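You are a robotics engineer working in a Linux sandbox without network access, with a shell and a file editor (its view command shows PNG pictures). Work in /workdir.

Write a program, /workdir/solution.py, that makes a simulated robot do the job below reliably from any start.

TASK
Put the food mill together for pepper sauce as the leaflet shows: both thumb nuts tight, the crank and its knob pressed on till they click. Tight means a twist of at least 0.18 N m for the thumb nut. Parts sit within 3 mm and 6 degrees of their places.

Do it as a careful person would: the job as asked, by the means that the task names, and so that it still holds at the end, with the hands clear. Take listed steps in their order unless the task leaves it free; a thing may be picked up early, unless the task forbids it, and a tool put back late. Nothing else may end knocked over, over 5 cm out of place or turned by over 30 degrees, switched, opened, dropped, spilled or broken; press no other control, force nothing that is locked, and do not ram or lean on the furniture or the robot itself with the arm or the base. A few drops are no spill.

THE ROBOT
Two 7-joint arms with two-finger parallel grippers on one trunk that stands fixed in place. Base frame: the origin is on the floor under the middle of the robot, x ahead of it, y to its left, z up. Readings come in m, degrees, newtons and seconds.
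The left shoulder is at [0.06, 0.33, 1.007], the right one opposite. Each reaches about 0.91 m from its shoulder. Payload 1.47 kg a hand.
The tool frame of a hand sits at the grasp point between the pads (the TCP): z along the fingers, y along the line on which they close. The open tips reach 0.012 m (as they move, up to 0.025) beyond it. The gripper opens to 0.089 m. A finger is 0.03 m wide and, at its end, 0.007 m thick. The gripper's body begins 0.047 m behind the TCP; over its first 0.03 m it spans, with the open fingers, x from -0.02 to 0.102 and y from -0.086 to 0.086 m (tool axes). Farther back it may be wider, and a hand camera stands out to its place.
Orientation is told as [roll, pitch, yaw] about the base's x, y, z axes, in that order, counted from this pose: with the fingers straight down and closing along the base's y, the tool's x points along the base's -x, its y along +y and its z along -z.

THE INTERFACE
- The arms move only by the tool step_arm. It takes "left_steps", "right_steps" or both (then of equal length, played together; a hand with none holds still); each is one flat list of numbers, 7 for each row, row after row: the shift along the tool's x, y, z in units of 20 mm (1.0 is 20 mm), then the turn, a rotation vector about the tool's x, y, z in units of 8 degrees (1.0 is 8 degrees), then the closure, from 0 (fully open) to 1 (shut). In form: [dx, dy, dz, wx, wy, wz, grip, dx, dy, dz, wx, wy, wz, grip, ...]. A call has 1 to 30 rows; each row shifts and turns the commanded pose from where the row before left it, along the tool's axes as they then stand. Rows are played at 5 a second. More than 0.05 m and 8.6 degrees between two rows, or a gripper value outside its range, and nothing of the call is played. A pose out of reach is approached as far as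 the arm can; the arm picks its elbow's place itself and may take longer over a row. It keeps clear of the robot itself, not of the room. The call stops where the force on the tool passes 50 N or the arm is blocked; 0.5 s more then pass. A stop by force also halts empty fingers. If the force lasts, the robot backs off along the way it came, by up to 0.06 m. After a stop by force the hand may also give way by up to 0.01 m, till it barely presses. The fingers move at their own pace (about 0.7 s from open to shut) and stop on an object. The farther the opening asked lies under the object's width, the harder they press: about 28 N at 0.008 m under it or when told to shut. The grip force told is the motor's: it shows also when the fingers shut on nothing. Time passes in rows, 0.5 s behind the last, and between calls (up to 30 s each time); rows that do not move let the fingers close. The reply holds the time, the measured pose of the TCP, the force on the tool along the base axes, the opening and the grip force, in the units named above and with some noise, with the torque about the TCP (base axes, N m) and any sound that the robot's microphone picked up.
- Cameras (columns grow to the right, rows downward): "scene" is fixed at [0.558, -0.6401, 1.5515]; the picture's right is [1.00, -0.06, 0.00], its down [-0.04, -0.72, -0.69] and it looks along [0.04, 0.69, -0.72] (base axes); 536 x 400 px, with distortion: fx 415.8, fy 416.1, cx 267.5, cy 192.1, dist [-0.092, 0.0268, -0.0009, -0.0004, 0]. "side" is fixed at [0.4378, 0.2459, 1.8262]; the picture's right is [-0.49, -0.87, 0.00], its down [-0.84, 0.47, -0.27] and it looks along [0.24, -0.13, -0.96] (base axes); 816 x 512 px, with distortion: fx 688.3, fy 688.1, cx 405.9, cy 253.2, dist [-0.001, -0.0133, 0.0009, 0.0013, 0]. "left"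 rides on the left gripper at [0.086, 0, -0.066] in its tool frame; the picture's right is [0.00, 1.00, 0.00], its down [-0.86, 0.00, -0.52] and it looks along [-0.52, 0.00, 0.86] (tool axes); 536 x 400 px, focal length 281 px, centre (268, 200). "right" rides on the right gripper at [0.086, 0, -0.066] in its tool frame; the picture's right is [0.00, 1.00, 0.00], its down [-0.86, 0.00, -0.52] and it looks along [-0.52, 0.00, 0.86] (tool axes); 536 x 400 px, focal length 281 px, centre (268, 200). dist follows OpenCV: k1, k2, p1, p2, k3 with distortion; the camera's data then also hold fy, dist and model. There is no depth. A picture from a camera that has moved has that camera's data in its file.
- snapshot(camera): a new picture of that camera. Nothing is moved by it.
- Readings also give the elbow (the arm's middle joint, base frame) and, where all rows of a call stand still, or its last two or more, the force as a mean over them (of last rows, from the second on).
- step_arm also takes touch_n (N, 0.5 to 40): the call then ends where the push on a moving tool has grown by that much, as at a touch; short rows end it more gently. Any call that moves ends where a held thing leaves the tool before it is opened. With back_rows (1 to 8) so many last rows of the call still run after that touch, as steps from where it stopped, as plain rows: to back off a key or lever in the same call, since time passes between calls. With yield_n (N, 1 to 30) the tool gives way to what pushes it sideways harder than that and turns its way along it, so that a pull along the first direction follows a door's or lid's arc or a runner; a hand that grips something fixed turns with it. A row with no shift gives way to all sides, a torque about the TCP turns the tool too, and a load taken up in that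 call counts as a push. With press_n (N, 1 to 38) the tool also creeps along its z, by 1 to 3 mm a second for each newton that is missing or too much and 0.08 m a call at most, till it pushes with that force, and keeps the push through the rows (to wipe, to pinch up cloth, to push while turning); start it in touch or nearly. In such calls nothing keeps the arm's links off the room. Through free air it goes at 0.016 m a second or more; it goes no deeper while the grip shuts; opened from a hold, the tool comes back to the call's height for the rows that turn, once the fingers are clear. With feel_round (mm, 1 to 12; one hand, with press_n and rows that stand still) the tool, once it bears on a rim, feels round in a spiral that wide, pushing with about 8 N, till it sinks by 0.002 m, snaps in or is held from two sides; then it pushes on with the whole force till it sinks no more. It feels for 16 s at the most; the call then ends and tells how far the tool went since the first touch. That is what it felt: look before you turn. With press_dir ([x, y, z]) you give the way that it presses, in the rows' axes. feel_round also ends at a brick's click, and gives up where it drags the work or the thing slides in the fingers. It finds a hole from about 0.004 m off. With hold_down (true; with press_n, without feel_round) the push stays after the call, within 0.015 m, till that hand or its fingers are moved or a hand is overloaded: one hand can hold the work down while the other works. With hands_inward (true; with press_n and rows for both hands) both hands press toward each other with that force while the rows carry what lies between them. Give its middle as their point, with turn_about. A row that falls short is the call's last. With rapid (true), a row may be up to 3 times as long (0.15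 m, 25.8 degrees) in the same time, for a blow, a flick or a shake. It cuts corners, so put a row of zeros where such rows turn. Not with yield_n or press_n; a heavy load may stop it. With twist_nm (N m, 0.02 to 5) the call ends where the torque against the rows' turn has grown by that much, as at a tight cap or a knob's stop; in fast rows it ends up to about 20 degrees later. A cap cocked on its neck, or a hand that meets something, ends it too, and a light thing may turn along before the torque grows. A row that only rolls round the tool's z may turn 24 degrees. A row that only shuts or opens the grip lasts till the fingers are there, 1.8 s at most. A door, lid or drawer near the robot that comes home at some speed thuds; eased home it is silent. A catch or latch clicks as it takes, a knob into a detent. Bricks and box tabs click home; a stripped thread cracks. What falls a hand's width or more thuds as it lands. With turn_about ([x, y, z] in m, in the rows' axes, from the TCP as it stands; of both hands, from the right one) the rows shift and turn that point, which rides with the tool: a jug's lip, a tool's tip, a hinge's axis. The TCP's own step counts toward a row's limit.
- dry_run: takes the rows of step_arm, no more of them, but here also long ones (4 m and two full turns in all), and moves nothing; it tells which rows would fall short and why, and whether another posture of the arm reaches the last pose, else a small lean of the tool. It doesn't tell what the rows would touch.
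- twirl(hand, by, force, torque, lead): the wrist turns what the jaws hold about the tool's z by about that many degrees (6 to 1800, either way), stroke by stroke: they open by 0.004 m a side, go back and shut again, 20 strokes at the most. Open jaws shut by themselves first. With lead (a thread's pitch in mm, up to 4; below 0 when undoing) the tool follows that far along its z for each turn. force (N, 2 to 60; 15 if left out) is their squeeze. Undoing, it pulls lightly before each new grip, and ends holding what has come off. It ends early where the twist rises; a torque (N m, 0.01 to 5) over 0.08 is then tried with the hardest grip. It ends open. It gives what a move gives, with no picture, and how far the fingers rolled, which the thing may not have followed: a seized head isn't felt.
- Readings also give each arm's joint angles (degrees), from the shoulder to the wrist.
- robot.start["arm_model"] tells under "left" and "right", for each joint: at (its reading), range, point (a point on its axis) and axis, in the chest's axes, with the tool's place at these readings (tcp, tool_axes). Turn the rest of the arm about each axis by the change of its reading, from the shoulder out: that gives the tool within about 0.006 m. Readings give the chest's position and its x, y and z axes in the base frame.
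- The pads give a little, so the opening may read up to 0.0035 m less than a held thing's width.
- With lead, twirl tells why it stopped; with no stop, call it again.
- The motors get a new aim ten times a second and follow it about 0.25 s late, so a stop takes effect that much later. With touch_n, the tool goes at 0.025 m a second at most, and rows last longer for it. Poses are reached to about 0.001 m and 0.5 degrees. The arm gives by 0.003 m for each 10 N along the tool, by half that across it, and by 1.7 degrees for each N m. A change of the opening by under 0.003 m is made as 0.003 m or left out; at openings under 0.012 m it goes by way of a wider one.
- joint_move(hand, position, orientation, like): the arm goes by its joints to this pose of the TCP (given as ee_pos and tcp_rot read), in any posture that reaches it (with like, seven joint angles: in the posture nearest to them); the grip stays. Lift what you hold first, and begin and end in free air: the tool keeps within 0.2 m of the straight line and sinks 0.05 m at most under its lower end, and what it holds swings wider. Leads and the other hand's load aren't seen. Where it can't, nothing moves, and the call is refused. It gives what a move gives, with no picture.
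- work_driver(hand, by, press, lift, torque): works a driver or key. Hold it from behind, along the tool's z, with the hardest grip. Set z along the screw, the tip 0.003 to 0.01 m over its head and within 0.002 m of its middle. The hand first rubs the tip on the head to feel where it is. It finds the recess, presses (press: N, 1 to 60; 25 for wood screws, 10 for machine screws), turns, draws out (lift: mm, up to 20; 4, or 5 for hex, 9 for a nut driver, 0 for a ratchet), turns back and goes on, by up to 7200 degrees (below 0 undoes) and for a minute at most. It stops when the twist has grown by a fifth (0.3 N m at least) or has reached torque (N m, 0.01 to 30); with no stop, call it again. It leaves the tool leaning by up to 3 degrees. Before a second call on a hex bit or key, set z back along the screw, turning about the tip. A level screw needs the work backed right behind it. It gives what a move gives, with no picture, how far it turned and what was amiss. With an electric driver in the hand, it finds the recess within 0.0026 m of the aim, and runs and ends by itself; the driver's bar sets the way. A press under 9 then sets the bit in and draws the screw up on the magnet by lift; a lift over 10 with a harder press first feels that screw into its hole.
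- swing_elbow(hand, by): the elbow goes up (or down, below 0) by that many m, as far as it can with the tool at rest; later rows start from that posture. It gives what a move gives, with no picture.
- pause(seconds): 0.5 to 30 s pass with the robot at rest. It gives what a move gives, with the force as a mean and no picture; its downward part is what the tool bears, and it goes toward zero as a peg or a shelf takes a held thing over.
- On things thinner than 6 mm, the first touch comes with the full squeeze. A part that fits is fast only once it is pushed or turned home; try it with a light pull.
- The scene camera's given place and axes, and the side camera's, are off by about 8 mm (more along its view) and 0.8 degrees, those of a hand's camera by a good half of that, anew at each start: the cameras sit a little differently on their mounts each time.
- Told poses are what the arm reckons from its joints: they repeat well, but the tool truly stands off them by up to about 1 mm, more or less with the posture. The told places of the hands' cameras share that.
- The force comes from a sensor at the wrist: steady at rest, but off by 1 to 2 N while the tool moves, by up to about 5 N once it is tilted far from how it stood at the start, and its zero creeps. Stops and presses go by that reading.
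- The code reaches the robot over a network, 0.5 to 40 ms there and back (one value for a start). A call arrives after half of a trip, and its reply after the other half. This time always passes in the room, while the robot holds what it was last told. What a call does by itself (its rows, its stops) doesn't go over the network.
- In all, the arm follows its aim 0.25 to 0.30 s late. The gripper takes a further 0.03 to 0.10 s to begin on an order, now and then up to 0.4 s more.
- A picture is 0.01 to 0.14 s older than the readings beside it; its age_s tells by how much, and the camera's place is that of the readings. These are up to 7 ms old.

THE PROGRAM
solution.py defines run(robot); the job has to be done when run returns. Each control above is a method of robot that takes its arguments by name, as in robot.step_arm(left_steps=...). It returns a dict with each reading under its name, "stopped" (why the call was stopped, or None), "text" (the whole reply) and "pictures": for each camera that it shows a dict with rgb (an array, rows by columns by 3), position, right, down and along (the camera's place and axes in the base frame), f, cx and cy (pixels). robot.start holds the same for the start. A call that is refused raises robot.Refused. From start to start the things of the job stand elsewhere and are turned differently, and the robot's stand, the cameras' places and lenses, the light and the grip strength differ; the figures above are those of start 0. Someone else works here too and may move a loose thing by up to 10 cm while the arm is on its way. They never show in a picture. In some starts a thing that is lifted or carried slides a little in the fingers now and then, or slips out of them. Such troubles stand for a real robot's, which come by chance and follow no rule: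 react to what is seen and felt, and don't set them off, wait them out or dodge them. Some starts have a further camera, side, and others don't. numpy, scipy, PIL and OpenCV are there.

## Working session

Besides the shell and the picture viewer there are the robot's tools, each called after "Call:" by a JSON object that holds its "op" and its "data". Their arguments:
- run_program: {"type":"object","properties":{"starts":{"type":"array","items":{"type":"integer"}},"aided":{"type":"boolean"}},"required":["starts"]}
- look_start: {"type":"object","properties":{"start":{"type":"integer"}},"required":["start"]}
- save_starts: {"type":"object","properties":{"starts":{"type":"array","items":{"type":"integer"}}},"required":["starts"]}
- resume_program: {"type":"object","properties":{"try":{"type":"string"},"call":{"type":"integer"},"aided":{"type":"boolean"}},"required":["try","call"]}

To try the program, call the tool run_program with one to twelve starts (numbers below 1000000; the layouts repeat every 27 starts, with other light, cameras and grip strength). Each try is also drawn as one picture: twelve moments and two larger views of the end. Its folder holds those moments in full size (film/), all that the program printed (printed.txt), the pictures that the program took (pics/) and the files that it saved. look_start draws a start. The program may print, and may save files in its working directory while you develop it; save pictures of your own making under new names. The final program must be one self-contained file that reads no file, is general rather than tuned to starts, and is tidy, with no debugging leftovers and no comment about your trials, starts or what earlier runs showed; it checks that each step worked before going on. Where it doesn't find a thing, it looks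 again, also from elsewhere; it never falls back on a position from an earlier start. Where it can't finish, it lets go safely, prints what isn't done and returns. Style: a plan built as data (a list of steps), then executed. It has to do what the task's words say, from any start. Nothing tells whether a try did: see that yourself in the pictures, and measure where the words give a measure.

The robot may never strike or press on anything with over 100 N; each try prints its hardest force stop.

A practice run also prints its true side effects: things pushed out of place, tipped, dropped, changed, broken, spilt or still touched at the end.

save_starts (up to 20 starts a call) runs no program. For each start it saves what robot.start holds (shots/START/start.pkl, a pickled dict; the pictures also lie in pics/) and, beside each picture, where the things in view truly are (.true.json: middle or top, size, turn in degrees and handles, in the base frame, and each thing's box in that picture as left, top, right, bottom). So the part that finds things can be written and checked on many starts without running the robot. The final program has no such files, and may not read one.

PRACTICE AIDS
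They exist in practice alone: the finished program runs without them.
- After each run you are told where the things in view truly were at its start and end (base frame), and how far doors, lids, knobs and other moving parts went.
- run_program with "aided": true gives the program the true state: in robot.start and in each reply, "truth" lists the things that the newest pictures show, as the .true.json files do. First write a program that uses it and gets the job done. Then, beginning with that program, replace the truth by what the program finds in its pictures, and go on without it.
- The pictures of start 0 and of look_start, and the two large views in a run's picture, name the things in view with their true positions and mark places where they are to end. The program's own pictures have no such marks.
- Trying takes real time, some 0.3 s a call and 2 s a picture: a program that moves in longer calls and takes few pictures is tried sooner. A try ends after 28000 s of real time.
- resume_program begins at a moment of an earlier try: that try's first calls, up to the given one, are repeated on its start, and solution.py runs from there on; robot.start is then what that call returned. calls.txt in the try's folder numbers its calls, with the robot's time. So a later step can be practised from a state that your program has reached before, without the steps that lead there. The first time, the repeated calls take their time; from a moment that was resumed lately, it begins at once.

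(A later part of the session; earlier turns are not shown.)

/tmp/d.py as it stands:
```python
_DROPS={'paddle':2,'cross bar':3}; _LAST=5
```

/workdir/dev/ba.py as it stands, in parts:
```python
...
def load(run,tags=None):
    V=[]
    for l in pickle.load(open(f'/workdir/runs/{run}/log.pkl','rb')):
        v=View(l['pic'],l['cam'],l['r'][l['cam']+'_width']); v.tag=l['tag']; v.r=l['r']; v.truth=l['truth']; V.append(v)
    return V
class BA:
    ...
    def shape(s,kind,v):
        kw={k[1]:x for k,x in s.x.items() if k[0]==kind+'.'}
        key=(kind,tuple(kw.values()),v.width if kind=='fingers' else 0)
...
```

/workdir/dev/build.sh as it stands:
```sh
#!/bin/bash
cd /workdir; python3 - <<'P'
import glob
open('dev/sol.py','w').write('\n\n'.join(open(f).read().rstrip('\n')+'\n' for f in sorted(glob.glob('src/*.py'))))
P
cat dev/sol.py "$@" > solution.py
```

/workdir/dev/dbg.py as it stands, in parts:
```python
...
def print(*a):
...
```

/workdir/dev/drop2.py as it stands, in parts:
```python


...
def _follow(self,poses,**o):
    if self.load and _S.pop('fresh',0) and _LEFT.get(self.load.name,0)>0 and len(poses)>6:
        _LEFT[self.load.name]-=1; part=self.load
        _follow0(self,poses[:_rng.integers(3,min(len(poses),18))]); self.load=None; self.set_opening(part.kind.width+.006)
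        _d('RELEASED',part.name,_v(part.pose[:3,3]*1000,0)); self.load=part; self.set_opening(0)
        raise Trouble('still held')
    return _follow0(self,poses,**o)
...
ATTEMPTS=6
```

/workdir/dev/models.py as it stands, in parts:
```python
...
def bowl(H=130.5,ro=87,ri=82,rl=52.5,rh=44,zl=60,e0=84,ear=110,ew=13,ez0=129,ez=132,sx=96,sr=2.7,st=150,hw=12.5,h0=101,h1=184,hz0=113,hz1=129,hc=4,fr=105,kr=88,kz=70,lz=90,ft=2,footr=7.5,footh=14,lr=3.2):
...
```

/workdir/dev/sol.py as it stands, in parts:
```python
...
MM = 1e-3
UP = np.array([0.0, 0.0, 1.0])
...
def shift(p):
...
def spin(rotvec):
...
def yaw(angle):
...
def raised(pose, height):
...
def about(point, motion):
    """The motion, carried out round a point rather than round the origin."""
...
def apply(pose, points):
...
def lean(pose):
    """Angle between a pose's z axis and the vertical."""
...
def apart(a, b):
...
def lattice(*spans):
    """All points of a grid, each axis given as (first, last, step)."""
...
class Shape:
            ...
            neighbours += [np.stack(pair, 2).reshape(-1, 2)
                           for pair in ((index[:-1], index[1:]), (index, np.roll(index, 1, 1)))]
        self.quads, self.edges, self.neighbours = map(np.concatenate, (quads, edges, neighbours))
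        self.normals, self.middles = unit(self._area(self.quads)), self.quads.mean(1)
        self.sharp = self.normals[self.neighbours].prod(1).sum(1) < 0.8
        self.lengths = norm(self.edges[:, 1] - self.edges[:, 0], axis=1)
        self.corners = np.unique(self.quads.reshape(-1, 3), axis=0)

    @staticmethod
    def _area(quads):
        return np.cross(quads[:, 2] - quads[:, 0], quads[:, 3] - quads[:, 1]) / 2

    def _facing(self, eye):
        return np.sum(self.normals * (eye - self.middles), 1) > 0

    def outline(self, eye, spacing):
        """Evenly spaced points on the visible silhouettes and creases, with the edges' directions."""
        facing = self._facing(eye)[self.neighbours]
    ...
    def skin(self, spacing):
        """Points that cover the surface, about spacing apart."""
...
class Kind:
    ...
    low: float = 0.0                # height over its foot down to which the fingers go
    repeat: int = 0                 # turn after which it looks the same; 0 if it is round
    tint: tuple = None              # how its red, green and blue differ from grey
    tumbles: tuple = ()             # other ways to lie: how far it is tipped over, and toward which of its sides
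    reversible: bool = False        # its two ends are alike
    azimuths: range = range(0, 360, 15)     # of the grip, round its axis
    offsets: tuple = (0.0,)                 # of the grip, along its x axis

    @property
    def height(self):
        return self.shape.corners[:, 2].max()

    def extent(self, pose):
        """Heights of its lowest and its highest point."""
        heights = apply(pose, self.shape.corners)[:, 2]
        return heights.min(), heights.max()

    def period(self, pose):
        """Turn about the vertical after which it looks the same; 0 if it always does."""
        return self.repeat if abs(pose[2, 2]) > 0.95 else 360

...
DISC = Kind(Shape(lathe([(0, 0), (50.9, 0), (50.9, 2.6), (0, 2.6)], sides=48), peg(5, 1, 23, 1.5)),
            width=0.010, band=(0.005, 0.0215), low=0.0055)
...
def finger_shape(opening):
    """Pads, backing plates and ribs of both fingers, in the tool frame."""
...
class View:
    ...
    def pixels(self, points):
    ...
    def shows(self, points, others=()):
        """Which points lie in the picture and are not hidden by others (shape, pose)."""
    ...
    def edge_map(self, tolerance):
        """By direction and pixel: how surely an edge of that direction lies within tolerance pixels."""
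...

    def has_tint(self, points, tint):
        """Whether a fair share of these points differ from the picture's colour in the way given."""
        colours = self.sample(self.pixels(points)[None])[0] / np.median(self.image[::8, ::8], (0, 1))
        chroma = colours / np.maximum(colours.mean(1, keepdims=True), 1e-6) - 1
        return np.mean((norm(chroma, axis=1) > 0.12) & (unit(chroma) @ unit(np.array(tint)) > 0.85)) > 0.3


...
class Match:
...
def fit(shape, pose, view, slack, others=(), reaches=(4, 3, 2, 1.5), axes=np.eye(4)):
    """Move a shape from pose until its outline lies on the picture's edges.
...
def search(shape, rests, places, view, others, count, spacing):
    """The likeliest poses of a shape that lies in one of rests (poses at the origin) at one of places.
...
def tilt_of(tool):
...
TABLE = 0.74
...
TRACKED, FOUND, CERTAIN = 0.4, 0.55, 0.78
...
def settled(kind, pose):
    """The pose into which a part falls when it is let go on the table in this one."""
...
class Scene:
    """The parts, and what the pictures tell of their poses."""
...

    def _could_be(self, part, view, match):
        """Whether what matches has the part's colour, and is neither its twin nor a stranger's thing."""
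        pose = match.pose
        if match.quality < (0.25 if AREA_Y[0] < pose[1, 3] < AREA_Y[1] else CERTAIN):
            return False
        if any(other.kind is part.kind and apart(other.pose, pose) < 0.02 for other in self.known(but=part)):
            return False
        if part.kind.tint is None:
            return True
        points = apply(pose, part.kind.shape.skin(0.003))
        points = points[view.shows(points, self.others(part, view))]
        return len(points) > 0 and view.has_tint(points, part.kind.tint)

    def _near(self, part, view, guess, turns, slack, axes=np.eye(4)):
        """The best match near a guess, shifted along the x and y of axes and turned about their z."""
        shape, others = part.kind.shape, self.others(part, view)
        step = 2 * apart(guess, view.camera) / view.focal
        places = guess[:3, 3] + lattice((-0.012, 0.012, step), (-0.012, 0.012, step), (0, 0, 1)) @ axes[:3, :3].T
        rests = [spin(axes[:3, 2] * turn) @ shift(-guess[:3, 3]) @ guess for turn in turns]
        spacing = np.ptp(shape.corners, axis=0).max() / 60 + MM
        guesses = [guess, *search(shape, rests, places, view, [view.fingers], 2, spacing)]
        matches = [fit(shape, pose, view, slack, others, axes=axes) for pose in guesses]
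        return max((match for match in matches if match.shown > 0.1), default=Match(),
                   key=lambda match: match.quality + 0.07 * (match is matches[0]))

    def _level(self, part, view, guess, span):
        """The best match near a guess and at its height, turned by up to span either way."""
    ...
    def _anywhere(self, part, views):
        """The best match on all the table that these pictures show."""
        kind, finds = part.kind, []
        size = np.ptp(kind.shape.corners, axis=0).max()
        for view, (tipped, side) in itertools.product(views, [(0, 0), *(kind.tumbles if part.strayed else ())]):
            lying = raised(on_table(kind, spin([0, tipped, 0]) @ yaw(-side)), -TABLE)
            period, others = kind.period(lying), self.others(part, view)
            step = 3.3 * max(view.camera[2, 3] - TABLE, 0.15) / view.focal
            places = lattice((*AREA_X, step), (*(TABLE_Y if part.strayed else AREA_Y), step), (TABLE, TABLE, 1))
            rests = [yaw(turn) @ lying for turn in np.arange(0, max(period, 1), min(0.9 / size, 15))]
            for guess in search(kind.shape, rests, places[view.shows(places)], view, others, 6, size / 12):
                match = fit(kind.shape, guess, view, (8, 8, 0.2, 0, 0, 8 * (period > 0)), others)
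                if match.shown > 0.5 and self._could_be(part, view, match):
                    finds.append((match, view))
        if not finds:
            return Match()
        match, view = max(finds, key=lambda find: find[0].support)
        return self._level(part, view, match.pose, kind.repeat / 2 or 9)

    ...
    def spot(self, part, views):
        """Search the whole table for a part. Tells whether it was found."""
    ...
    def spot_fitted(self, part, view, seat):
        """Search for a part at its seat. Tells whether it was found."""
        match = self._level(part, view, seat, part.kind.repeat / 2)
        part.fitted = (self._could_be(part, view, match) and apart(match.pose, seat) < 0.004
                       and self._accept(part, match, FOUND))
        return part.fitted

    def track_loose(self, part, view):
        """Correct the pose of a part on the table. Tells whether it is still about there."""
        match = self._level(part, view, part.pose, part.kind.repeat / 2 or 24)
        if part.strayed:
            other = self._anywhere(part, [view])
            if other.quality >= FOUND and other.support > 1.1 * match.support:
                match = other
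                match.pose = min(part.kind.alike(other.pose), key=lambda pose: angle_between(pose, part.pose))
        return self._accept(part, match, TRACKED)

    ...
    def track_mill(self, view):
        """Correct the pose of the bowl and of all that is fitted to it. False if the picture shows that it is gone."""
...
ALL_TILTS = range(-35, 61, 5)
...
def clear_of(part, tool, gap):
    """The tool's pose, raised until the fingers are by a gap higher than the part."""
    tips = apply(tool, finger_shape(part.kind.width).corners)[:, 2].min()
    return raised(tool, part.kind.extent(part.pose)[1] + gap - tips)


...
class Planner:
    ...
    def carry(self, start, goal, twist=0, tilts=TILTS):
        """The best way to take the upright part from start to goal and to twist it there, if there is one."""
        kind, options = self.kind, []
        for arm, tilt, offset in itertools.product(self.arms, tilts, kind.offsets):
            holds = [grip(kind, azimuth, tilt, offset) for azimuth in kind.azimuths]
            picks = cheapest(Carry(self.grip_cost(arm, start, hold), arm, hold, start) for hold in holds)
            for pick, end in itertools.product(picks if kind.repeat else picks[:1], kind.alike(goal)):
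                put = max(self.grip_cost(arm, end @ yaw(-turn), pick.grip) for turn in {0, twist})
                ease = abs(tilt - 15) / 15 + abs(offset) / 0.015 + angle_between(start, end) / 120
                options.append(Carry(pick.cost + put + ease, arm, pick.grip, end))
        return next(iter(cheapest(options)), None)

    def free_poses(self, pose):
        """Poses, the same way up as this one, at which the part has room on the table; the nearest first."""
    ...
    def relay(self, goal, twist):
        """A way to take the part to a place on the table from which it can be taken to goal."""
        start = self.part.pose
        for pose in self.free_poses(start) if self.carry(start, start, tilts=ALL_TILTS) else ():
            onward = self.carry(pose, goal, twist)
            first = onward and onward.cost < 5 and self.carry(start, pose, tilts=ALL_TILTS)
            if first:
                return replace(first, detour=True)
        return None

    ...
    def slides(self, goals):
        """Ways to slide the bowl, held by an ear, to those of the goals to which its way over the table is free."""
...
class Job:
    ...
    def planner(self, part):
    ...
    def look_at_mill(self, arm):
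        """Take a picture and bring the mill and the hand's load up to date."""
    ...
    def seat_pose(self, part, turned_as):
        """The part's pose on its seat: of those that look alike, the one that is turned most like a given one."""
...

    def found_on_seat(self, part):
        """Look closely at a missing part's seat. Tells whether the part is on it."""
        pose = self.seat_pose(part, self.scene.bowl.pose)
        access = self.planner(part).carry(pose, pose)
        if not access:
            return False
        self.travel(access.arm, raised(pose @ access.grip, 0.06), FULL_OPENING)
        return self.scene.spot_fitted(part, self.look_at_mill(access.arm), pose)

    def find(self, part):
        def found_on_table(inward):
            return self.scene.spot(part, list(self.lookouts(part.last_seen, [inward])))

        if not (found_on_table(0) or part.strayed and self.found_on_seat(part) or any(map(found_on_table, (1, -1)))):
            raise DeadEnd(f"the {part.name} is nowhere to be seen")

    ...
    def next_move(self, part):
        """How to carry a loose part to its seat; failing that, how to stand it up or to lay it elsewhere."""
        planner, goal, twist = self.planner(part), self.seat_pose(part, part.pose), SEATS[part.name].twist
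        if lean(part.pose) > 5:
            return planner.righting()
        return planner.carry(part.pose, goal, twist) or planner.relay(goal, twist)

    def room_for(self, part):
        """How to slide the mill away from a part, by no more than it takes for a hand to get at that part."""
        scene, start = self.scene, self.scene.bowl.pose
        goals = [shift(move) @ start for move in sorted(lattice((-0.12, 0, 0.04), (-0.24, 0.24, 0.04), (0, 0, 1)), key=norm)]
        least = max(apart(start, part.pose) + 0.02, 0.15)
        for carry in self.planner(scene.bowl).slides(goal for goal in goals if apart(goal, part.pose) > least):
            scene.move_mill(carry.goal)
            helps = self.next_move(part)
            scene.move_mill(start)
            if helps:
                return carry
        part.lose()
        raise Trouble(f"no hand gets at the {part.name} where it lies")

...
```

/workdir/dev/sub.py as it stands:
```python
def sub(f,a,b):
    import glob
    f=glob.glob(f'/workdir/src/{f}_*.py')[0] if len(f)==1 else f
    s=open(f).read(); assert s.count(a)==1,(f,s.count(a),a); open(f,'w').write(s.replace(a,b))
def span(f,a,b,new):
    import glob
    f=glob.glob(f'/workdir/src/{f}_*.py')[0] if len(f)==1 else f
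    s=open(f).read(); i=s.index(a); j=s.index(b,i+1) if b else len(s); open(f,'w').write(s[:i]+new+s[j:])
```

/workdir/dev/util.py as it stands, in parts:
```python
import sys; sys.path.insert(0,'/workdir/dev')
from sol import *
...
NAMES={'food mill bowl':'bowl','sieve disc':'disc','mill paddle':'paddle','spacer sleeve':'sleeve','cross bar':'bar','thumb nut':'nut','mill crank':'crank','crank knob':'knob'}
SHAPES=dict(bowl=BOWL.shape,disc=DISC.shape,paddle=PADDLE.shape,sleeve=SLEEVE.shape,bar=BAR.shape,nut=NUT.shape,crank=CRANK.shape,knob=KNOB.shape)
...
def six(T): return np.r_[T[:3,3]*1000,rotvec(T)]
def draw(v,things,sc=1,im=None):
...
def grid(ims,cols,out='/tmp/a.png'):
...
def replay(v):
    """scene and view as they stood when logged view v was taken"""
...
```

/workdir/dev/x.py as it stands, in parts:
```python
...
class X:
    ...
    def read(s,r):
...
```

View /tmp/a.png

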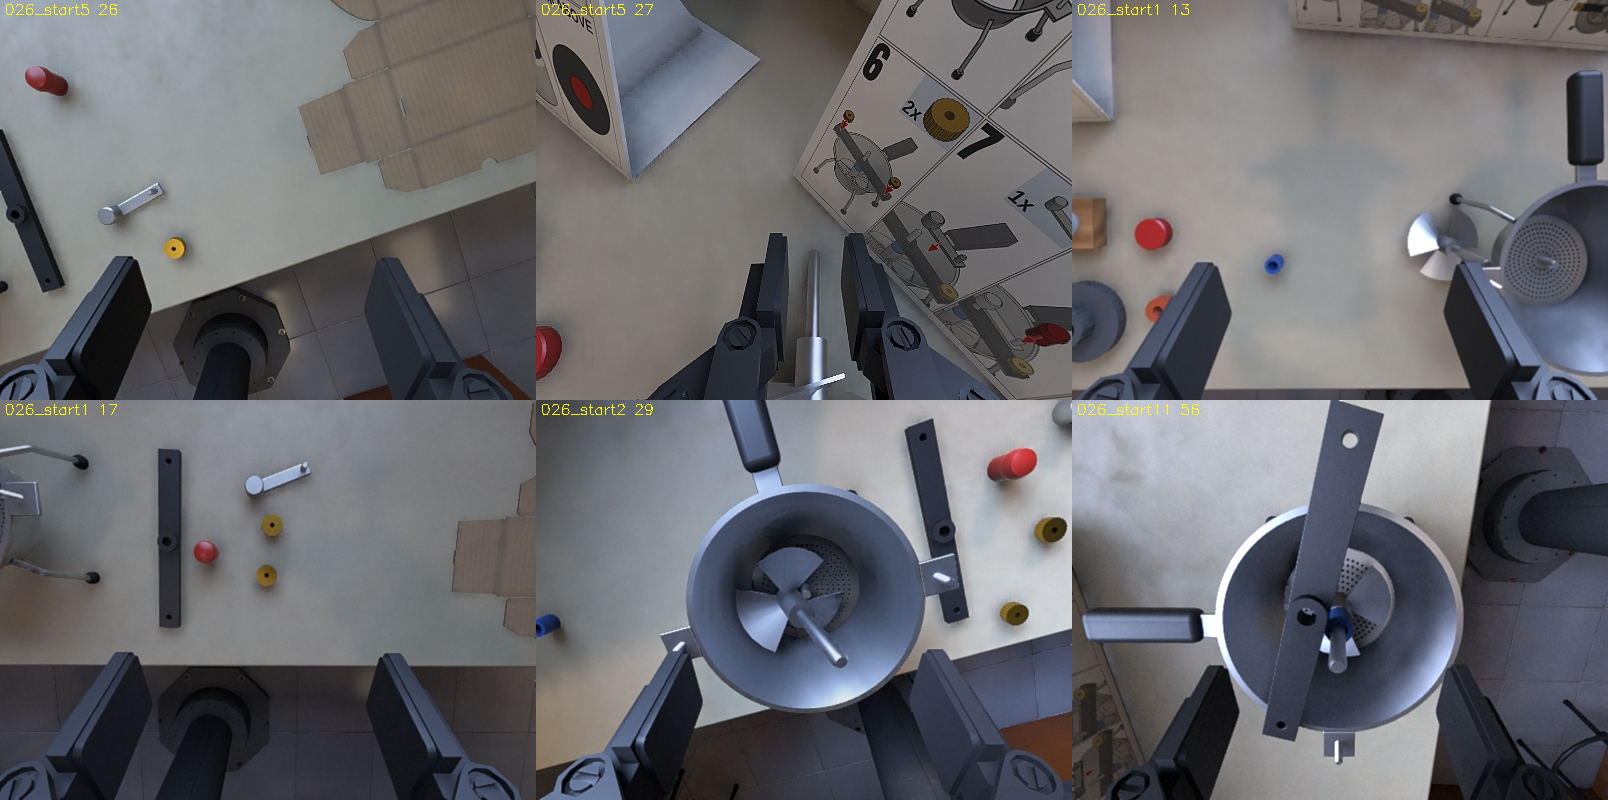

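```bash
cd /workdir && cp -r src /tmp/src_v3 && cat > /tmp/e.py <<'E'
import sys; sys.path.insert(0,'/workdir/dev')
from sub import *
sub('a','''    def extent(self, pose):''','''    @property
    def size(self):
        return np.ptp(self.shape.corners, axis=0).max()

    def extent(self, pose):''')
sub('d','''        spacing = np.ptp(shape.corners, axis=0).max() / 60 + MM
        guesses = [guess, *search(shape, rests, places, view, [view.fingers], 2, spacing)]
''','''        guesses = [guess, *search(shape, rests, places, view, [view.fingers], 2, part.kind.size / 60 + MM)]
''')
sub('d','''        kind, finds = part.kind, []
        size = np.ptp(kind.shape.corners, axis=0).max()
''','''        kind, size, finds = part.kind, part.kind.size, []
''')
sub('d','''    @staticmethod
    def _accept(''','''    def _askew(self, part, view, guesses):
        """The best match near any of these guesses, at any height and leaning any way."""
        slack, others = (6, 6, 6, 8, 8, 8 * (part.kind.repeat > 0)), self.others(part, view)
        matches = [fit(part.kind.shape, guess, view, slack, others, (8, 6, 4, 4, 3, 2, 1.5), guess) for guess in guesses]
        return max(matches, key=lambda match: match.support, default=Match())

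    @staticmethod
    def _accept(''')
sub('d','''    def track_loose(self, part, view):
        """Correct the pose of a part on the table. Tells whether it is still about there."""
''','''    def spot_askew(self, part, view, seat):
        """Search round its seat for a large part that has fallen into or onto the bowl. Tells whether it was found."""
        kind = part.kind
        leans = [spin(w) for w in lattice((-20, 20, 10), (-20, 20, 10), (0, 0, 1)) if norm(w) < 25]
        rests = [tipped @ yaw(turn) for tipped in leans for turn in np.arange(0, kind.repeat or 1, 1 / kind.size)]
        places = seat[:3, 3] + lattice((-0.05, 0.05, 0.003), (-0.05, 0.05, 0.003), (0.006, 0.006, 1))
        guesses = search(kind.shape, rests, places, view, self.others(part, view), 20, kind.size / 30)
        return self._accept(part, self._askew(part, view, guesses), FOUND)

    def track_loose(self, part, view):
        """Correct the pose of a part that lies about. Tells whether it is still about there."""
        if part.kind.extent(part.pose)[0] > TABLE + 0.03:
            return self._accept(part, self._askew(part, view, [part.pose]), TRACKED)
''')
E
python3 /tmp/e.py && bash dev/build.sh dev/dbg.py && grep -h spot_fitted runs/025_*/dbg.txt /dev/null -H | cut -c1-150; cat > dev/t6.py <<'E'
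import sys; sys.path.insert(0,'/workdir/dev')
from util import *
import re
ims=[]
for f in sorted(glob.glob('/workdir/runs/02[5-9]_*/dbg.txt')):
    hits=re.findall(r'v(\d+) spot_fitted (sieve disc|paddle|cross bar)',open(f).read())
    if not hits: continue
    log=pickle.load(open(f.replace('dbg.txt','log.pkl'),'rb'))
    for i,name in hits[:1]:
        e=log[int(i)]; sc,v=replay(e); sc.track_mill(v); part=sc.parts[name]
        j=Job.__new__(Job); j.scene=sc; seat=j.seat_pose(part,sc.bowl.pose)
        got=[]; acc=Scene._accept; Scene._accept=staticmethod(lambda p,m,l:(got.append(m),acc(p,m,l))[1])
        t=time.time(); ok=sc.spot_askew(part,v,seat); m=got[-1]; Scene._accept=staticmethod(acc)
        tr=[t_ for t_ in e['truth'] if t_['name'] in NAMES and SHAPES[NAMES[t_['name']]] is part.kind.shape]
        c=part.kind.shape.corners; mid=(c.min(0)+c.max(0))/2*[0,0,1]
        print(f.split('/')[-2],i,name,ok,f'q{m.quality:.2f} shown{m.shown:.2f}', m.pose is not None and (round(lean(m.pose),1),(m.pose-seat)[:3,3]*1000),tr and (tr[0]['tilt'],m.pose is not None and (apply(m.pose,mid)-tr[0]['centre'])*1000),f'{time.time()-t:.1f}s')
        ims.append(draw(v,[(part.kind.shape,m.pose)] if m.pose is not None else []))
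grid(ims,3)
E
cd dev && python3 t6.py
```

```text
runs/025_start10/dbg.txt:96   v11 spot_fitted sieve disc q0.58/0.68 e[-0.0 1.2 -6.5] lean0.0/12 0.1s
025_start10 11 sieve disc False q0.14 shown0.59 (np.float64(21.1), array([ 0.18, 27.42,  3.87])) (12, array([ 3.76, 18.98, -3.98])) 1.1s
026_start11 56 cross bar True q0.86 shown0.97 (np.float64(6.7), array([ 19.6 , -21.99,  10.69])) (7, array([ 0.13, -0.64, -0.12])) 5.4s
026_start2 29 paddle False q0.00 shown0.00 False (18, False) 9.5s
026_start5 16 paddle False q0.00 shown0.00 False (111, False) 9.5s
```

View /tmp/a.png

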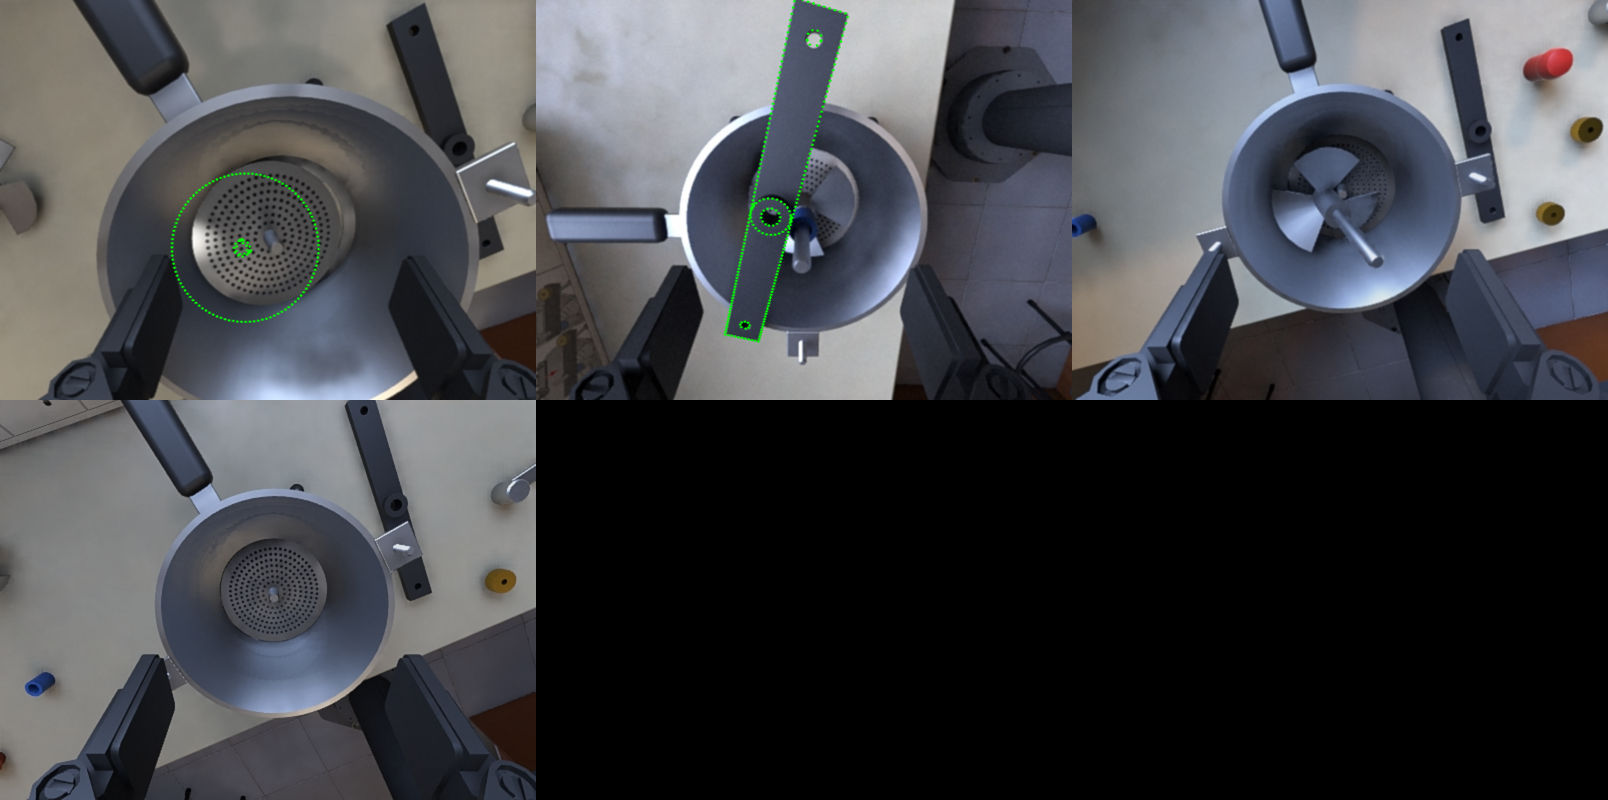

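```bash
cd /workdir && python3 - <<'E'
import sys; sys.path.insert(0,'/workdir/dev')
from sub import *
sub('d','view, self.others(part, view), 20, kind.size / 30)','view, [view.fingers], 20, kind.size / 30)')
E
bash dev/build.sh dev/dbg.py; cd dev; python3 t6.py; cd ..; for s in 2 6; do echo == $s; grep -A22 RELEASED runs/025_start$s/dbg.txt | cut -c1-170 | tail -28; done
```

```text
025_start10 11 sieve disc True q0.84 shown1.00 (np.float64(12.4), array([0.91, 8.37, 6.36])) (12, array([ 0.35, -0.83, -0.98])) 1.0s
026_start11 56 cross bar True q0.86 shown0.97 (np.float64(6.7), array([ 19.6 , -21.99,  10.66])) (7, array([ 0.13, -0.63, -0.15])) 3.5s
026_start2 29 paddle True q0.79 shown1.00 (np.float64(18.2), array([-0.62, 18.25,  8.7 ])) (18, array([ 0.86, -0.1 , -0.31])) 2.7s
026_start5 16 paddle False q0.41 shown0.92 (np.float64(22.3), array([1.52, 1.39, 1.89])) (111, array([-184.58, -334.82,   92.75])) 6.7s
== 2
66 RELEASED sieve disc [648 137 903]
67 c25   trouble: the sieve disc slipped out of the fingers
85   v10 spot sieve disc q0.67/0.77 e[-66.1 549.9 -67.5] lean0.0/21 0.8s
85 take sieve disc left tilt15>15 az30>-0 from[599 658 740] to[660 100 799] lean0>0 cost2.4
94   v11 track_loose sieve disc q0.24/0.82 e[-66.6 550.6 -67.5] lean0.0/21 0.3s
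94 c45   trouble: the sieve disc isn't where it was
118   v16 spot sieve disc q0.73/0.67 e[-65.8 549.4 -67.5] lean0.0/21 0.8s
118 take sieve disc left tilt15>15 az30>-0 from[599 657 740] to[660 100 799] lean0>0 cost2.4
128   v17 track_loose sieve disc q0.24/0.83 e[-66.8 551.0 -67.5] lean0.0/21 0.3s
128 c68   trouble: the sieve disc isn't where it was
152   v22 spot sieve disc q0.72/0.76 e[-66.2 549.8 -67.5] lean0.0/21 0.8s
152 take sieve disc left tilt15>15 az30>-0 from[599 658 740] to[660 100 799] lean0>0 cost2.4
161   v23 track_loose sieve disc q0.24/0.83 e[-66.6 550.9 -67.5] lean0.0/21 0.3s
161 c89   trouble: the sieve disc isn't where it was
182   v28 spot sieve disc q0.71/0.68 e[-65.7 549.7 -67.5] lean0.0/21 0.8s
182 take sieve disc left tilt15>15 az30>-0 from[599 658 740] to[660 100 799] lean0>0 cost2.4
191   v29 track_loose sieve disc q0.22/0.82 e[-66.6 550.6 -67.5] lean0.0/21 0.3s
191 c109   trouble: the sieve disc isn't where it was
212   v34 spot sieve disc q0.68/0.69 e[-65.7 549.7 -67.5] lean0.0/21 0.9s
212 take sieve disc left tilt15>15 az30>-0 from[599 658 740] to[660 100 799] lean0>0 cost2.4
223   v35 track_loose sieve disc q0.23/0.82 e[-66.6 550.7 -67.5] lean0.0/21 0.3s
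223 c130   trouble: the sieve disc isn't where it was
245   v40 spot sieve disc q0.66/0.77 e[-66.2 549.3 -67.5] lean0.0/21 0.8s
== 6
86 RELEASED sieve disc [640 139 905]
87 c39   trouble: the sieve disc slipped out of the fingers
105   v12 spot sieve disc q0.59/0.64 e[-43.8 545.2 -66.5] lean0.0/16 0.9s
105 take sieve disc left tilt15>15 az30>-0 from[599 657 740] to[647 103 800] lean0>0 cost2.4
115   v13 track_loose sieve disc q0.14/0.83 e[-44.4 546.7 -66.5] lean0.0/16 0.2s
115 c59   trouble: the sieve disc isn't where it was
136   v18 spot sieve disc q0.63/0.62 e[-43.2 545.2 -66.5] lean0.0/16 0.9s
136 take sieve disc left tilt15>15 az30>-0 from[600 657 740] to[647 103 800] lean0>0 cost2.4
146   v19 track_loose sieve disc q0.17/0.83 e[-43.8 546.5 -66.5] lean0.0/16 0.2s
146 c79   trouble: the sieve disc isn't where it was
166   v24 spot sieve disc q0.65/0.66 e[-43.8 545.0 -66.5] lean0.0/16 0.9s
166 take sieve disc left tilt15>15 az30>-0 from[599 657 740] to[647 103 800] lean0>0 cost2.4
176   v25 track_loose sieve disc q0.19/0.83 e[-44.1 546.8 -66.5] lean0.0/16 0.2s
176 c99   trouble: the sieve disc isn't where it was
197   v30 spot sieve disc q0.66/0.62 e[-43.6 545.5 -66.5] lean0.0/16 0.9s
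197 take sieve disc left tilt15>15 az30>-0 from[599 658 740] to[647 103 800] lean0>0 cost2.4
207   v31 track_loose sieve disc q0.18/0.83 e[-44.2 547.3 -66.5] lean0.0/16 0.2s
207 c119   trouble: the sieve disc isn't where it was
227   v36 spot sieve disc q0.61/0.62 e[-43.4 545.0 -66.5] lean0.0/16 0.9s
227 take sieve disc left tilt15>15 az30>-0 from[600 657 740] to[647 103 800] lean0>0 cost2.4
237   v37 track_loose sieve disc q0.15/0.82 e[-44.5 546.8 -66.5] lean0.0/16 0.2s
237 c139   trouble: the sieve disc isn't where it was
258   v42 spot sieve disc q0.77/0.69 e[-44.7 545.4 -66.5] lean0.0/16 0.8s
```

```bash
cd /workdir && python3 - <<'E'
import sys; sys.path.insert(0,'/workdir/dev')
from sub import *
sub('d','''        guesses = search(kind.shape, rests, places, view, [view.fingers], 20, kind.size / 30)
        return self._accept(part, self._askew(part, view, guesses), FOUND)
''','''        match = self._askew(part, view, search(kind.shape, rests, places, view, [view.fingers], 20, kind.size / 30))
        return match.quality > 0 and norm((match.pose - seat)[:2, 3]) > 0.003 and self._accept(part, match, FOUND)
''')
sub('e','''    """The tool's pose, raised until the fingers are by a gap higher than the part."""
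    tips = apply(tool, finger_shape(part.kind.width).corners)[:, 2].min()
    return raised(tool, part.kind.extent(part.pose)[1] + gap - tips)
''','''    """The tool's pose, raised along its pads until the fingers are by a gap higher than the part."""
    tips, way = apply(tool, finger_shape(part.kind.width).corners)[:, 2].min(), UP - tool[:3, 1] * tool[2, 1]
    return shift(way / way[2] * (part.kind.extent(part.pose)[1] + gap - tips)) @ tool
''')
sub('e','''"""The best way to take the upright part from start to goal and to twist it there, if there is one."""''',
'''"""The best way to take the roughly upright part from start to goal and to twist it there, if there is one."""''')
sub('e','''        for pose in self.free_poses(start) if self.carry(start, start, tilts=ALL_TILTS) else ():''',
'''        for pose in self.free_poses(settled(self.kind, start)) if self.carry(start, start, tilts=ALL_TILTS) else ():''')
sub('f','''    def found_on_seat(self, part):
        """Look closely at a missing part's seat. Tells whether the part is on it."""
        pose = self.seat_pose(part, self.scene.bowl.pose)
''','''    def found_at_seat(self, part):
        """Look closely at a missing part's seat. Tells whether the part is on it or lies askew near it."""
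        scene, pose = self.scene, self.seat_pose(part, self.scene.bowl.pose)
''')
sub('f','''        return self.scene.spot_fitted(part, self.look_at_mill(access.arm), pose)
''','''        view = self.look_at_mill(access.arm)
        return scene.spot_fitted(part, view, pose) or part.kind.size > 0.1 and scene.spot_askew(part, view, pose)
''')
sub('f','self.found_on_seat(part)','self.found_at_seat(part)')
sub('f','if lean(part.pose) > 5:','if lean(part.pose) > 30:')
sub('f','''        goals = [shift(move) @ start for move in sorted(lattice((-0.12, 0, 0.04), (-0.24, 0.24, 0.04), (0, 0, 1)), key=norm)]
        least = max(apart(start, part.pose) + 0.02, 0.15)
        for carry in self.planner(scene.bowl).slides(goal for goal in goals if apart(goal, part.pose) > least):
''','''        moves = sorted(lattice((-0.12, 0, 0.03), (-0.24, 0.24, 0.03), (0, 0, 1)), key=norm)
        goals, least = (shift(move) @ start for move in moves), apart(start, part.pose) + 0.02
        for carry in self.planner(scene.bowl).slides(goal for goal in goals if apart(goal, part.pose) > least):
''')
E
bash dev/build.sh dev/dbg.py; cd dev; python3 t6.py; cat > /tmp/t.py <<'E'
import sys; sys.path.insert(0,'/workdir/dev')
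from util import *
class R: pass
def job(start):
    r=R(); r.start=pickle.load(open(f'/workdir/shots/{start%27}/start.pkl','rb')); r.start.setdefault('stopped',None); r.start.setdefault('text',''); return Job(r)
for run,st,idx,name in (('026_start1',1,range(13,18),'paddle'),('026_start10',10,range(23,28),'paddle')):
    log=pickle.load(open(f'/workdir/runs/{run}/log.pkl','rb')); j=job(st)
    j.scene,_=replay(log[idx[-1]]); part=j.scene.parts[name]; part.strayed=True
    print(j.scene.spot(part,[replay(log[i])[1] for i in idx]),six(part.pose),six(j.scene.bowl.pose))
    t=time.time()
    try: c=j.next_move(part) or j.room_for(part); print(six(c.goal),time.time()-t)
    except Trouble as e: print(e,time.time()-t)
for run,st,i,name in (('025_start10',10,11,'sieve disc'),('026_start11',11,56,'cross bar'),('026_start2',2,29,'paddle')):
    log=pickle.load(open(f'/workdir/runs/{run}/log.pkl','rb')); j=job(st)
    j.scene,v=replay(log[i]); part=j.scene.parts[name]; j.scene.spot_askew(part,v,j.seat_pose(part,j.scene.bowl.pose))
    c=j.next_move(part); print(name,c and (c.arm.side,c.cost,c.detour,six(part.pose@c.grip),tilt_of(c.goal@c.grip)))
# empty bowl
for f in sorted(glob.glob('/workdir/runs/024*/log.pkl'))[:8]:
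    log=pickle.load(open(f,'rb')); j=job(0); j.scene,_=replay(log[5]); v=replay(log[4])[1]; part=j.scene.parts['sieve disc']; part.pose=None
    seat=j.seat_pose(part,j.scene.bowl.pose)
    got=[]; a=Scene._askew; Scene._askew=lambda *x:(got.append(a(*x)),got[-1])[1]
    print(j.scene.spot_fitted(part,v,seat),j.scene.spot_askew(part,v,seat),got[-1].quality,(got[-1].pose-seat)[:3,3]*1000,lean(got[-1].pose)); Scene._askew=a
E
python3 /tmp/t.py
```

```text
025_start10 11 sieve disc True q0.84 shown1.00 (np.float64(12.4), array([0.91, 8.37, 6.36])) (12, array([ 0.35, -0.83, -0.98])) 1.0s
026_start11 56 cross bar True q0.86 shown0.97 (np.float64(6.7), array([ 19.6 , -21.99,  10.66])) (7, array([ 0.13, -0.63, -0.15])) 3.7s
026_start2 29 paddle True q0.79 shown1.00 (np.float64(18.2), array([-0.62, 18.25,  8.7 ])) (18, array([ 0.86, -0.1 , -0.31])) 2.7s
True [697.62 184.25 740.     0.     0.    22.28] [687.08  93.05 740.28   0.     0.   -88.25]
[687.08  63.05 740.28   0.     0.   -88.25] 0.4747624397277832
True [913.19 430.91 785.51  84.27  81.13 -53.83] [667.    85.76 740.26   0.     0.   -85.71]
no hand gets at the paddle where it lies 0.4523332118988037
sieve disc ('left', np.float64(0.5893421599588301), False, array([ 669.09,   82.31,  837.78, -151.16,   89.34,  -12.88]), np.float64(14.999999999999998))
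cross bar ('right', np.float64(3.6689091176804136), False, array([ 655.41,   51.75,  915.06, -131.08, -104.57,  -21.56]), np.float64(25.0))
paddle ('left', np.float64(0.44441075986299583), False, array([ 641.65,   85.97,  917.54, -160.53,    6.13,  -33.63]), np.float64(14.999999999999998))
True False 0.7258987 [ 1.16 -0.08  5.62] 2.2961216878819015
False False 0.7160342 [1.18 0.37 4.96] 1.5324924881485198
False False 0.6071946 [ 0.61 -0.41  6.28] 7.5193001842109375
False False 0.67188466 [0.99 0.17 5.22] 2.5886512707184313
True False 0.7037808 [0.82 0.24 6.13] 4.067838733310174
False False 0.6425499 [ 1.19 -0.01  4.01] 3.2319271999068064
False False 0.6589354 [0.1  0.01 6.54] 5.374916225996477
True False 0.69333756 [-0.18  0.17  5.52] 2.915008095780382Traceback (most recent call last):
  File "/workdir/dev/t6.py", line 13, in <module>
    t=time.time(); ok=sc.spot_askew(part,v,seat); m=got[-1]; Scene._accept=staticmethod(acc)
                                                    ~~~^^^^
IndexError: list index out of range
```

```bash
cd /workdir && for n in "sieve disc" paddle sleeve "cross bar" "left nut" crank knob; do echo -n "$n: "; for f in runs/02[34]_*/dbg.txt; do grep -m1 "track_fitted $n" $f | grep -o 'q[0-9.]*' | head -1; done | sort | tr '\n' ' '; echo; done; cat > /tmp/t2.py <<'E'
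exec(open('/tmp/t.py').read().split('for run,st,idx')[0])
ims=[]
for f in sorted(glob.glob('/workdir/runs/02[34]*/log.pkl')):
    log=pickle.load(open(f,'rb')); j=job(0); j.scene,_=replay(log[5]); v=replay(log[4])[1]; part=j.scene.parts['sieve disc']; part.pose=None
    seat=j.seat_pose(part,j.scene.bowl.pose); m=j.scene._level(part,v,seat,0); print(f'{m.quality:.2f}',end=' ')
    if len(ims)<3: ims.append(draw(v,[(DISC.shape,m.pose)]))
grid(ims,3)
E
python3 /tmp/t2.py
```

```text
sieve disc: q0.59 q0.70 q0.71 q0.71 q0.73 q0.74 q0.76 q0.76 q0.76 q0.77 q0.81 q0.82 q0.82 q0.83 q0.85 q0.85 q0.85 q0.85 q0.86 q0.86 q0.86 q0.87 q0.91 q0.92 
paddle: q0.68 q0.72 q0.76 q0.76 q0.77 q0.77 q0.83 q0.83 q0.83 q0.84 q0.84 q0.84 q0.84 q0.85 q0.86 q0.86 q0.86 q0.86 q0.88 q0.88 q0.89 q0.89 q0.89 q0.90 
sleeve: q0.78 q0.86 q0.86 q0.86 q0.86 q0.86 q0.87 q0.88 q0.88 q0.89 q0.89 q0.90 q0.90 q0.90 q0.90 q0.90 q0.90 q0.91 q0.91 q0.92 q0.93 q0.94 q0.95 q0.95 
cross bar: q0.62 q0.65 q0.69 q0.78 q0.78 q0.78 q0.79 q0.80 q0.80 q0.81 q0.81 q0.82 q0.82 q0.82 q0.83 q0.83 q0.84 q0.85 q0.86 q0.86 q0.87 q0.87 q0.87 q0.91 
left nut: q0.75 q0.79 q0.79 q0.80 q0.82 q0.83 q0.83 q0.84 q0.84 q0.84 q0.84 q0.84 q0.85 q0.85 q0.85 q0.86 q0.86 q0.86 q0.86 q0.87 q0.88 q0.88 q0.89 q0.92 
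crank: q0.58 q0.61 q0.61 q0.67 q0.69 q0.71 q0.71 q0.71 q0.72 q0.73 q0.74 q0.76 q0.76 q0.76 q0.76 q0.77 q0.77 q0.78 q0.79 q0.79 q0.80 q0.81 q0.83 q0.87 
knob: q0.55 q0.57 q0.58 q0.62 q0.65 q0.65 q0.67 q0.67 q0.68 q0.68 q0.70 q0.70 q0.76 q0.78 q0.78 q0.81 q0.82 q0.82 q0.83 q0.84 q0.85 q0.86 q0.90 
0.57 0.57 0.56 0.57 0.58 0.73 0.56 0.60 0.72 0.49 0.48 0.43 0.63 0.48 0.55 0.54 0.56 0.47 0.48 0.69 0.63 0.45 0.47 0.35 
```

```bash
cd /workdir && cat > /tmp/t2.py <<'E'
exec(open('/tmp/t.py').read().split('for run,st,idx')[0])
def busy(sc,part,v,pose):
    p=apply(pose,DISC.shape.skin(0.003)); p=p[v.shows(p,sc.others(part,v))]
    if len(p)<200: return np.nan
    u,w=np.round(v.pixels(p)).astype(int).T
    return float(v.edge_map(3)[:,w,u].max(0).mean())
A,B,C,D=[],[],[],[]
for f in sorted(glob.glob('/workdir/runs/0[12][3479]*/log.pkl')):
    log=pickle.load(open(f,'rb'))
    if len(log)<9 or 'parts' not in log[5]: continue
    try: j=job(0); j.scene,_=replay(log[5]); v=replay(log[4])[1]
    except Exception as e: continue
    part=j.scene.parts['sieve disc']
    if part.pose is None: continue
    seat=j.seat_pose(part,j.scene.bowl.pose); A.append(busy(j.scene,part,v,seat))
    v3=replay(log[3])[1]; B.append(busy(j.scene,part,v3,part.pose)); C.append(busy(j.scene,part,v3,shift([.599,.658,.74])))
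    D.append(busy(j.scene,part,replay(log[5])[1],part.pose))
for x in A,B,C,D: print(np.sort(x))
E
python3 /tmp/t2.py
```

```text
[0.36 0.36 0.37 0.37 0.38 0.38 0.39 0.39 0.39 0.39 0.4  0.4  0.4  0.4  0.4  0.4  0.4  0.4  0.4  0.4  0.4  0.41 0.41 0.41 0.41 0.41 0.41 0.41 0.41 0.41 0.41 0.41 0.42
 0.42 0.42 0.42 0.43 0.43 0.45 0.45]
[0.6  0.74 0.86 0.9  0.9  0.91 0.91 0.92 0.92 0.92 0.92 0.94 0.94 0.95 0.95 0.95 0.96 0.97 0.97 0.97 0.97 0.98 0.98 0.98 0.98 0.99 0.99 0.99 0.99 0.99 0.99 0.99 0.99
 0.99 0.99 0.99 1.   1.   1.   1.  ]
[0.39 0.42 0.45 0.45 0.47 0.47 0.48 0.48 0.49 0.49 0.5  0.5  0.5  0.5  0.51 0.51 0.52 0.52 0.52 0.53 0.54 0.54 0.54 0.55 0.56 0.56 0.56 0.56 0.56 0.56 0.57 0.57 0.57
 0.58 0.59 0.59 0.59 0.59 0.59 0.6 ]
[0.83 0.84 0.85 0.85 0.85 0.85 0.85 0.85 0.85 0.85 0.86 0.86 0.86 0.86 0.86 0.86 0.87 0.87 0.87 0.87 0.87 0.87 0.87 0.87 0.87 0.88 0.88 0.88 0.88 0.88 0.88 0.88 0.88
 0.88 0.89 0.89 0.89 0.89 0.89 0.92]
```

```bash
cd /workdir && python3 - <<'E'
import sys; sys.path.insert(0,'/workdir/dev')
from sub import *
sub('b','''    def has_tint(self''','''    def is_speckled(self, points):
        """Whether most of these points have an edge close by."""
        u, v = np.round(self.pixels(points)).astype(int).T
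        return self.edge_map(3)[:, v, u].max(0).sum(dtype=float) > 0.6 * len(points)

    def has_tint(self''')
sub('d','''    def _could_be(self''','''    def _skin_shown(self, part, view, pose):
        points = apply(pose, part.kind.shape.skin(0.003))
        return points[view.shows(points, self.others(part, view))]

    def _could_be(self''')
sub('d','''        points = apply(pose, part.kind.shape.skin(0.003))
        points = points[view.shows(points, self.others(part, view))]
        return len(points) > 0''','''        points = self._skin_shown(part, view, pose)
        return len(points) > 0''')
sub('d','''        """Search for a part at its seat. Tells whether it was found."""
''','''        """Search for a part at its seat. Tells whether it was found."""
        if part.kind is DISC and not view.is_speckled(self._skin_shown(part, view, seat)):
            return False        # the bowl's bare ledge has the disc's outline, but not its holes
''')
sub('/workdir/dev/drop2.py','poses[:_rng.integers(3,min(len(poses),18))]','poses[:(len(poses)-_rng.integers(1,6) if _LATE else _rng.integers(3,min(len(poses),18)))]')
E
echo "_DROPS={'sieve disc':2,'paddle':2,'cross bar':2}; _LAST=5; _LATE=True" > /tmp/d.py; bash dev/build.sh dev/dbg.py /tmp/d.py dev/drop2.py; python3 -c "import solution"
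```

```text
(no output)
```

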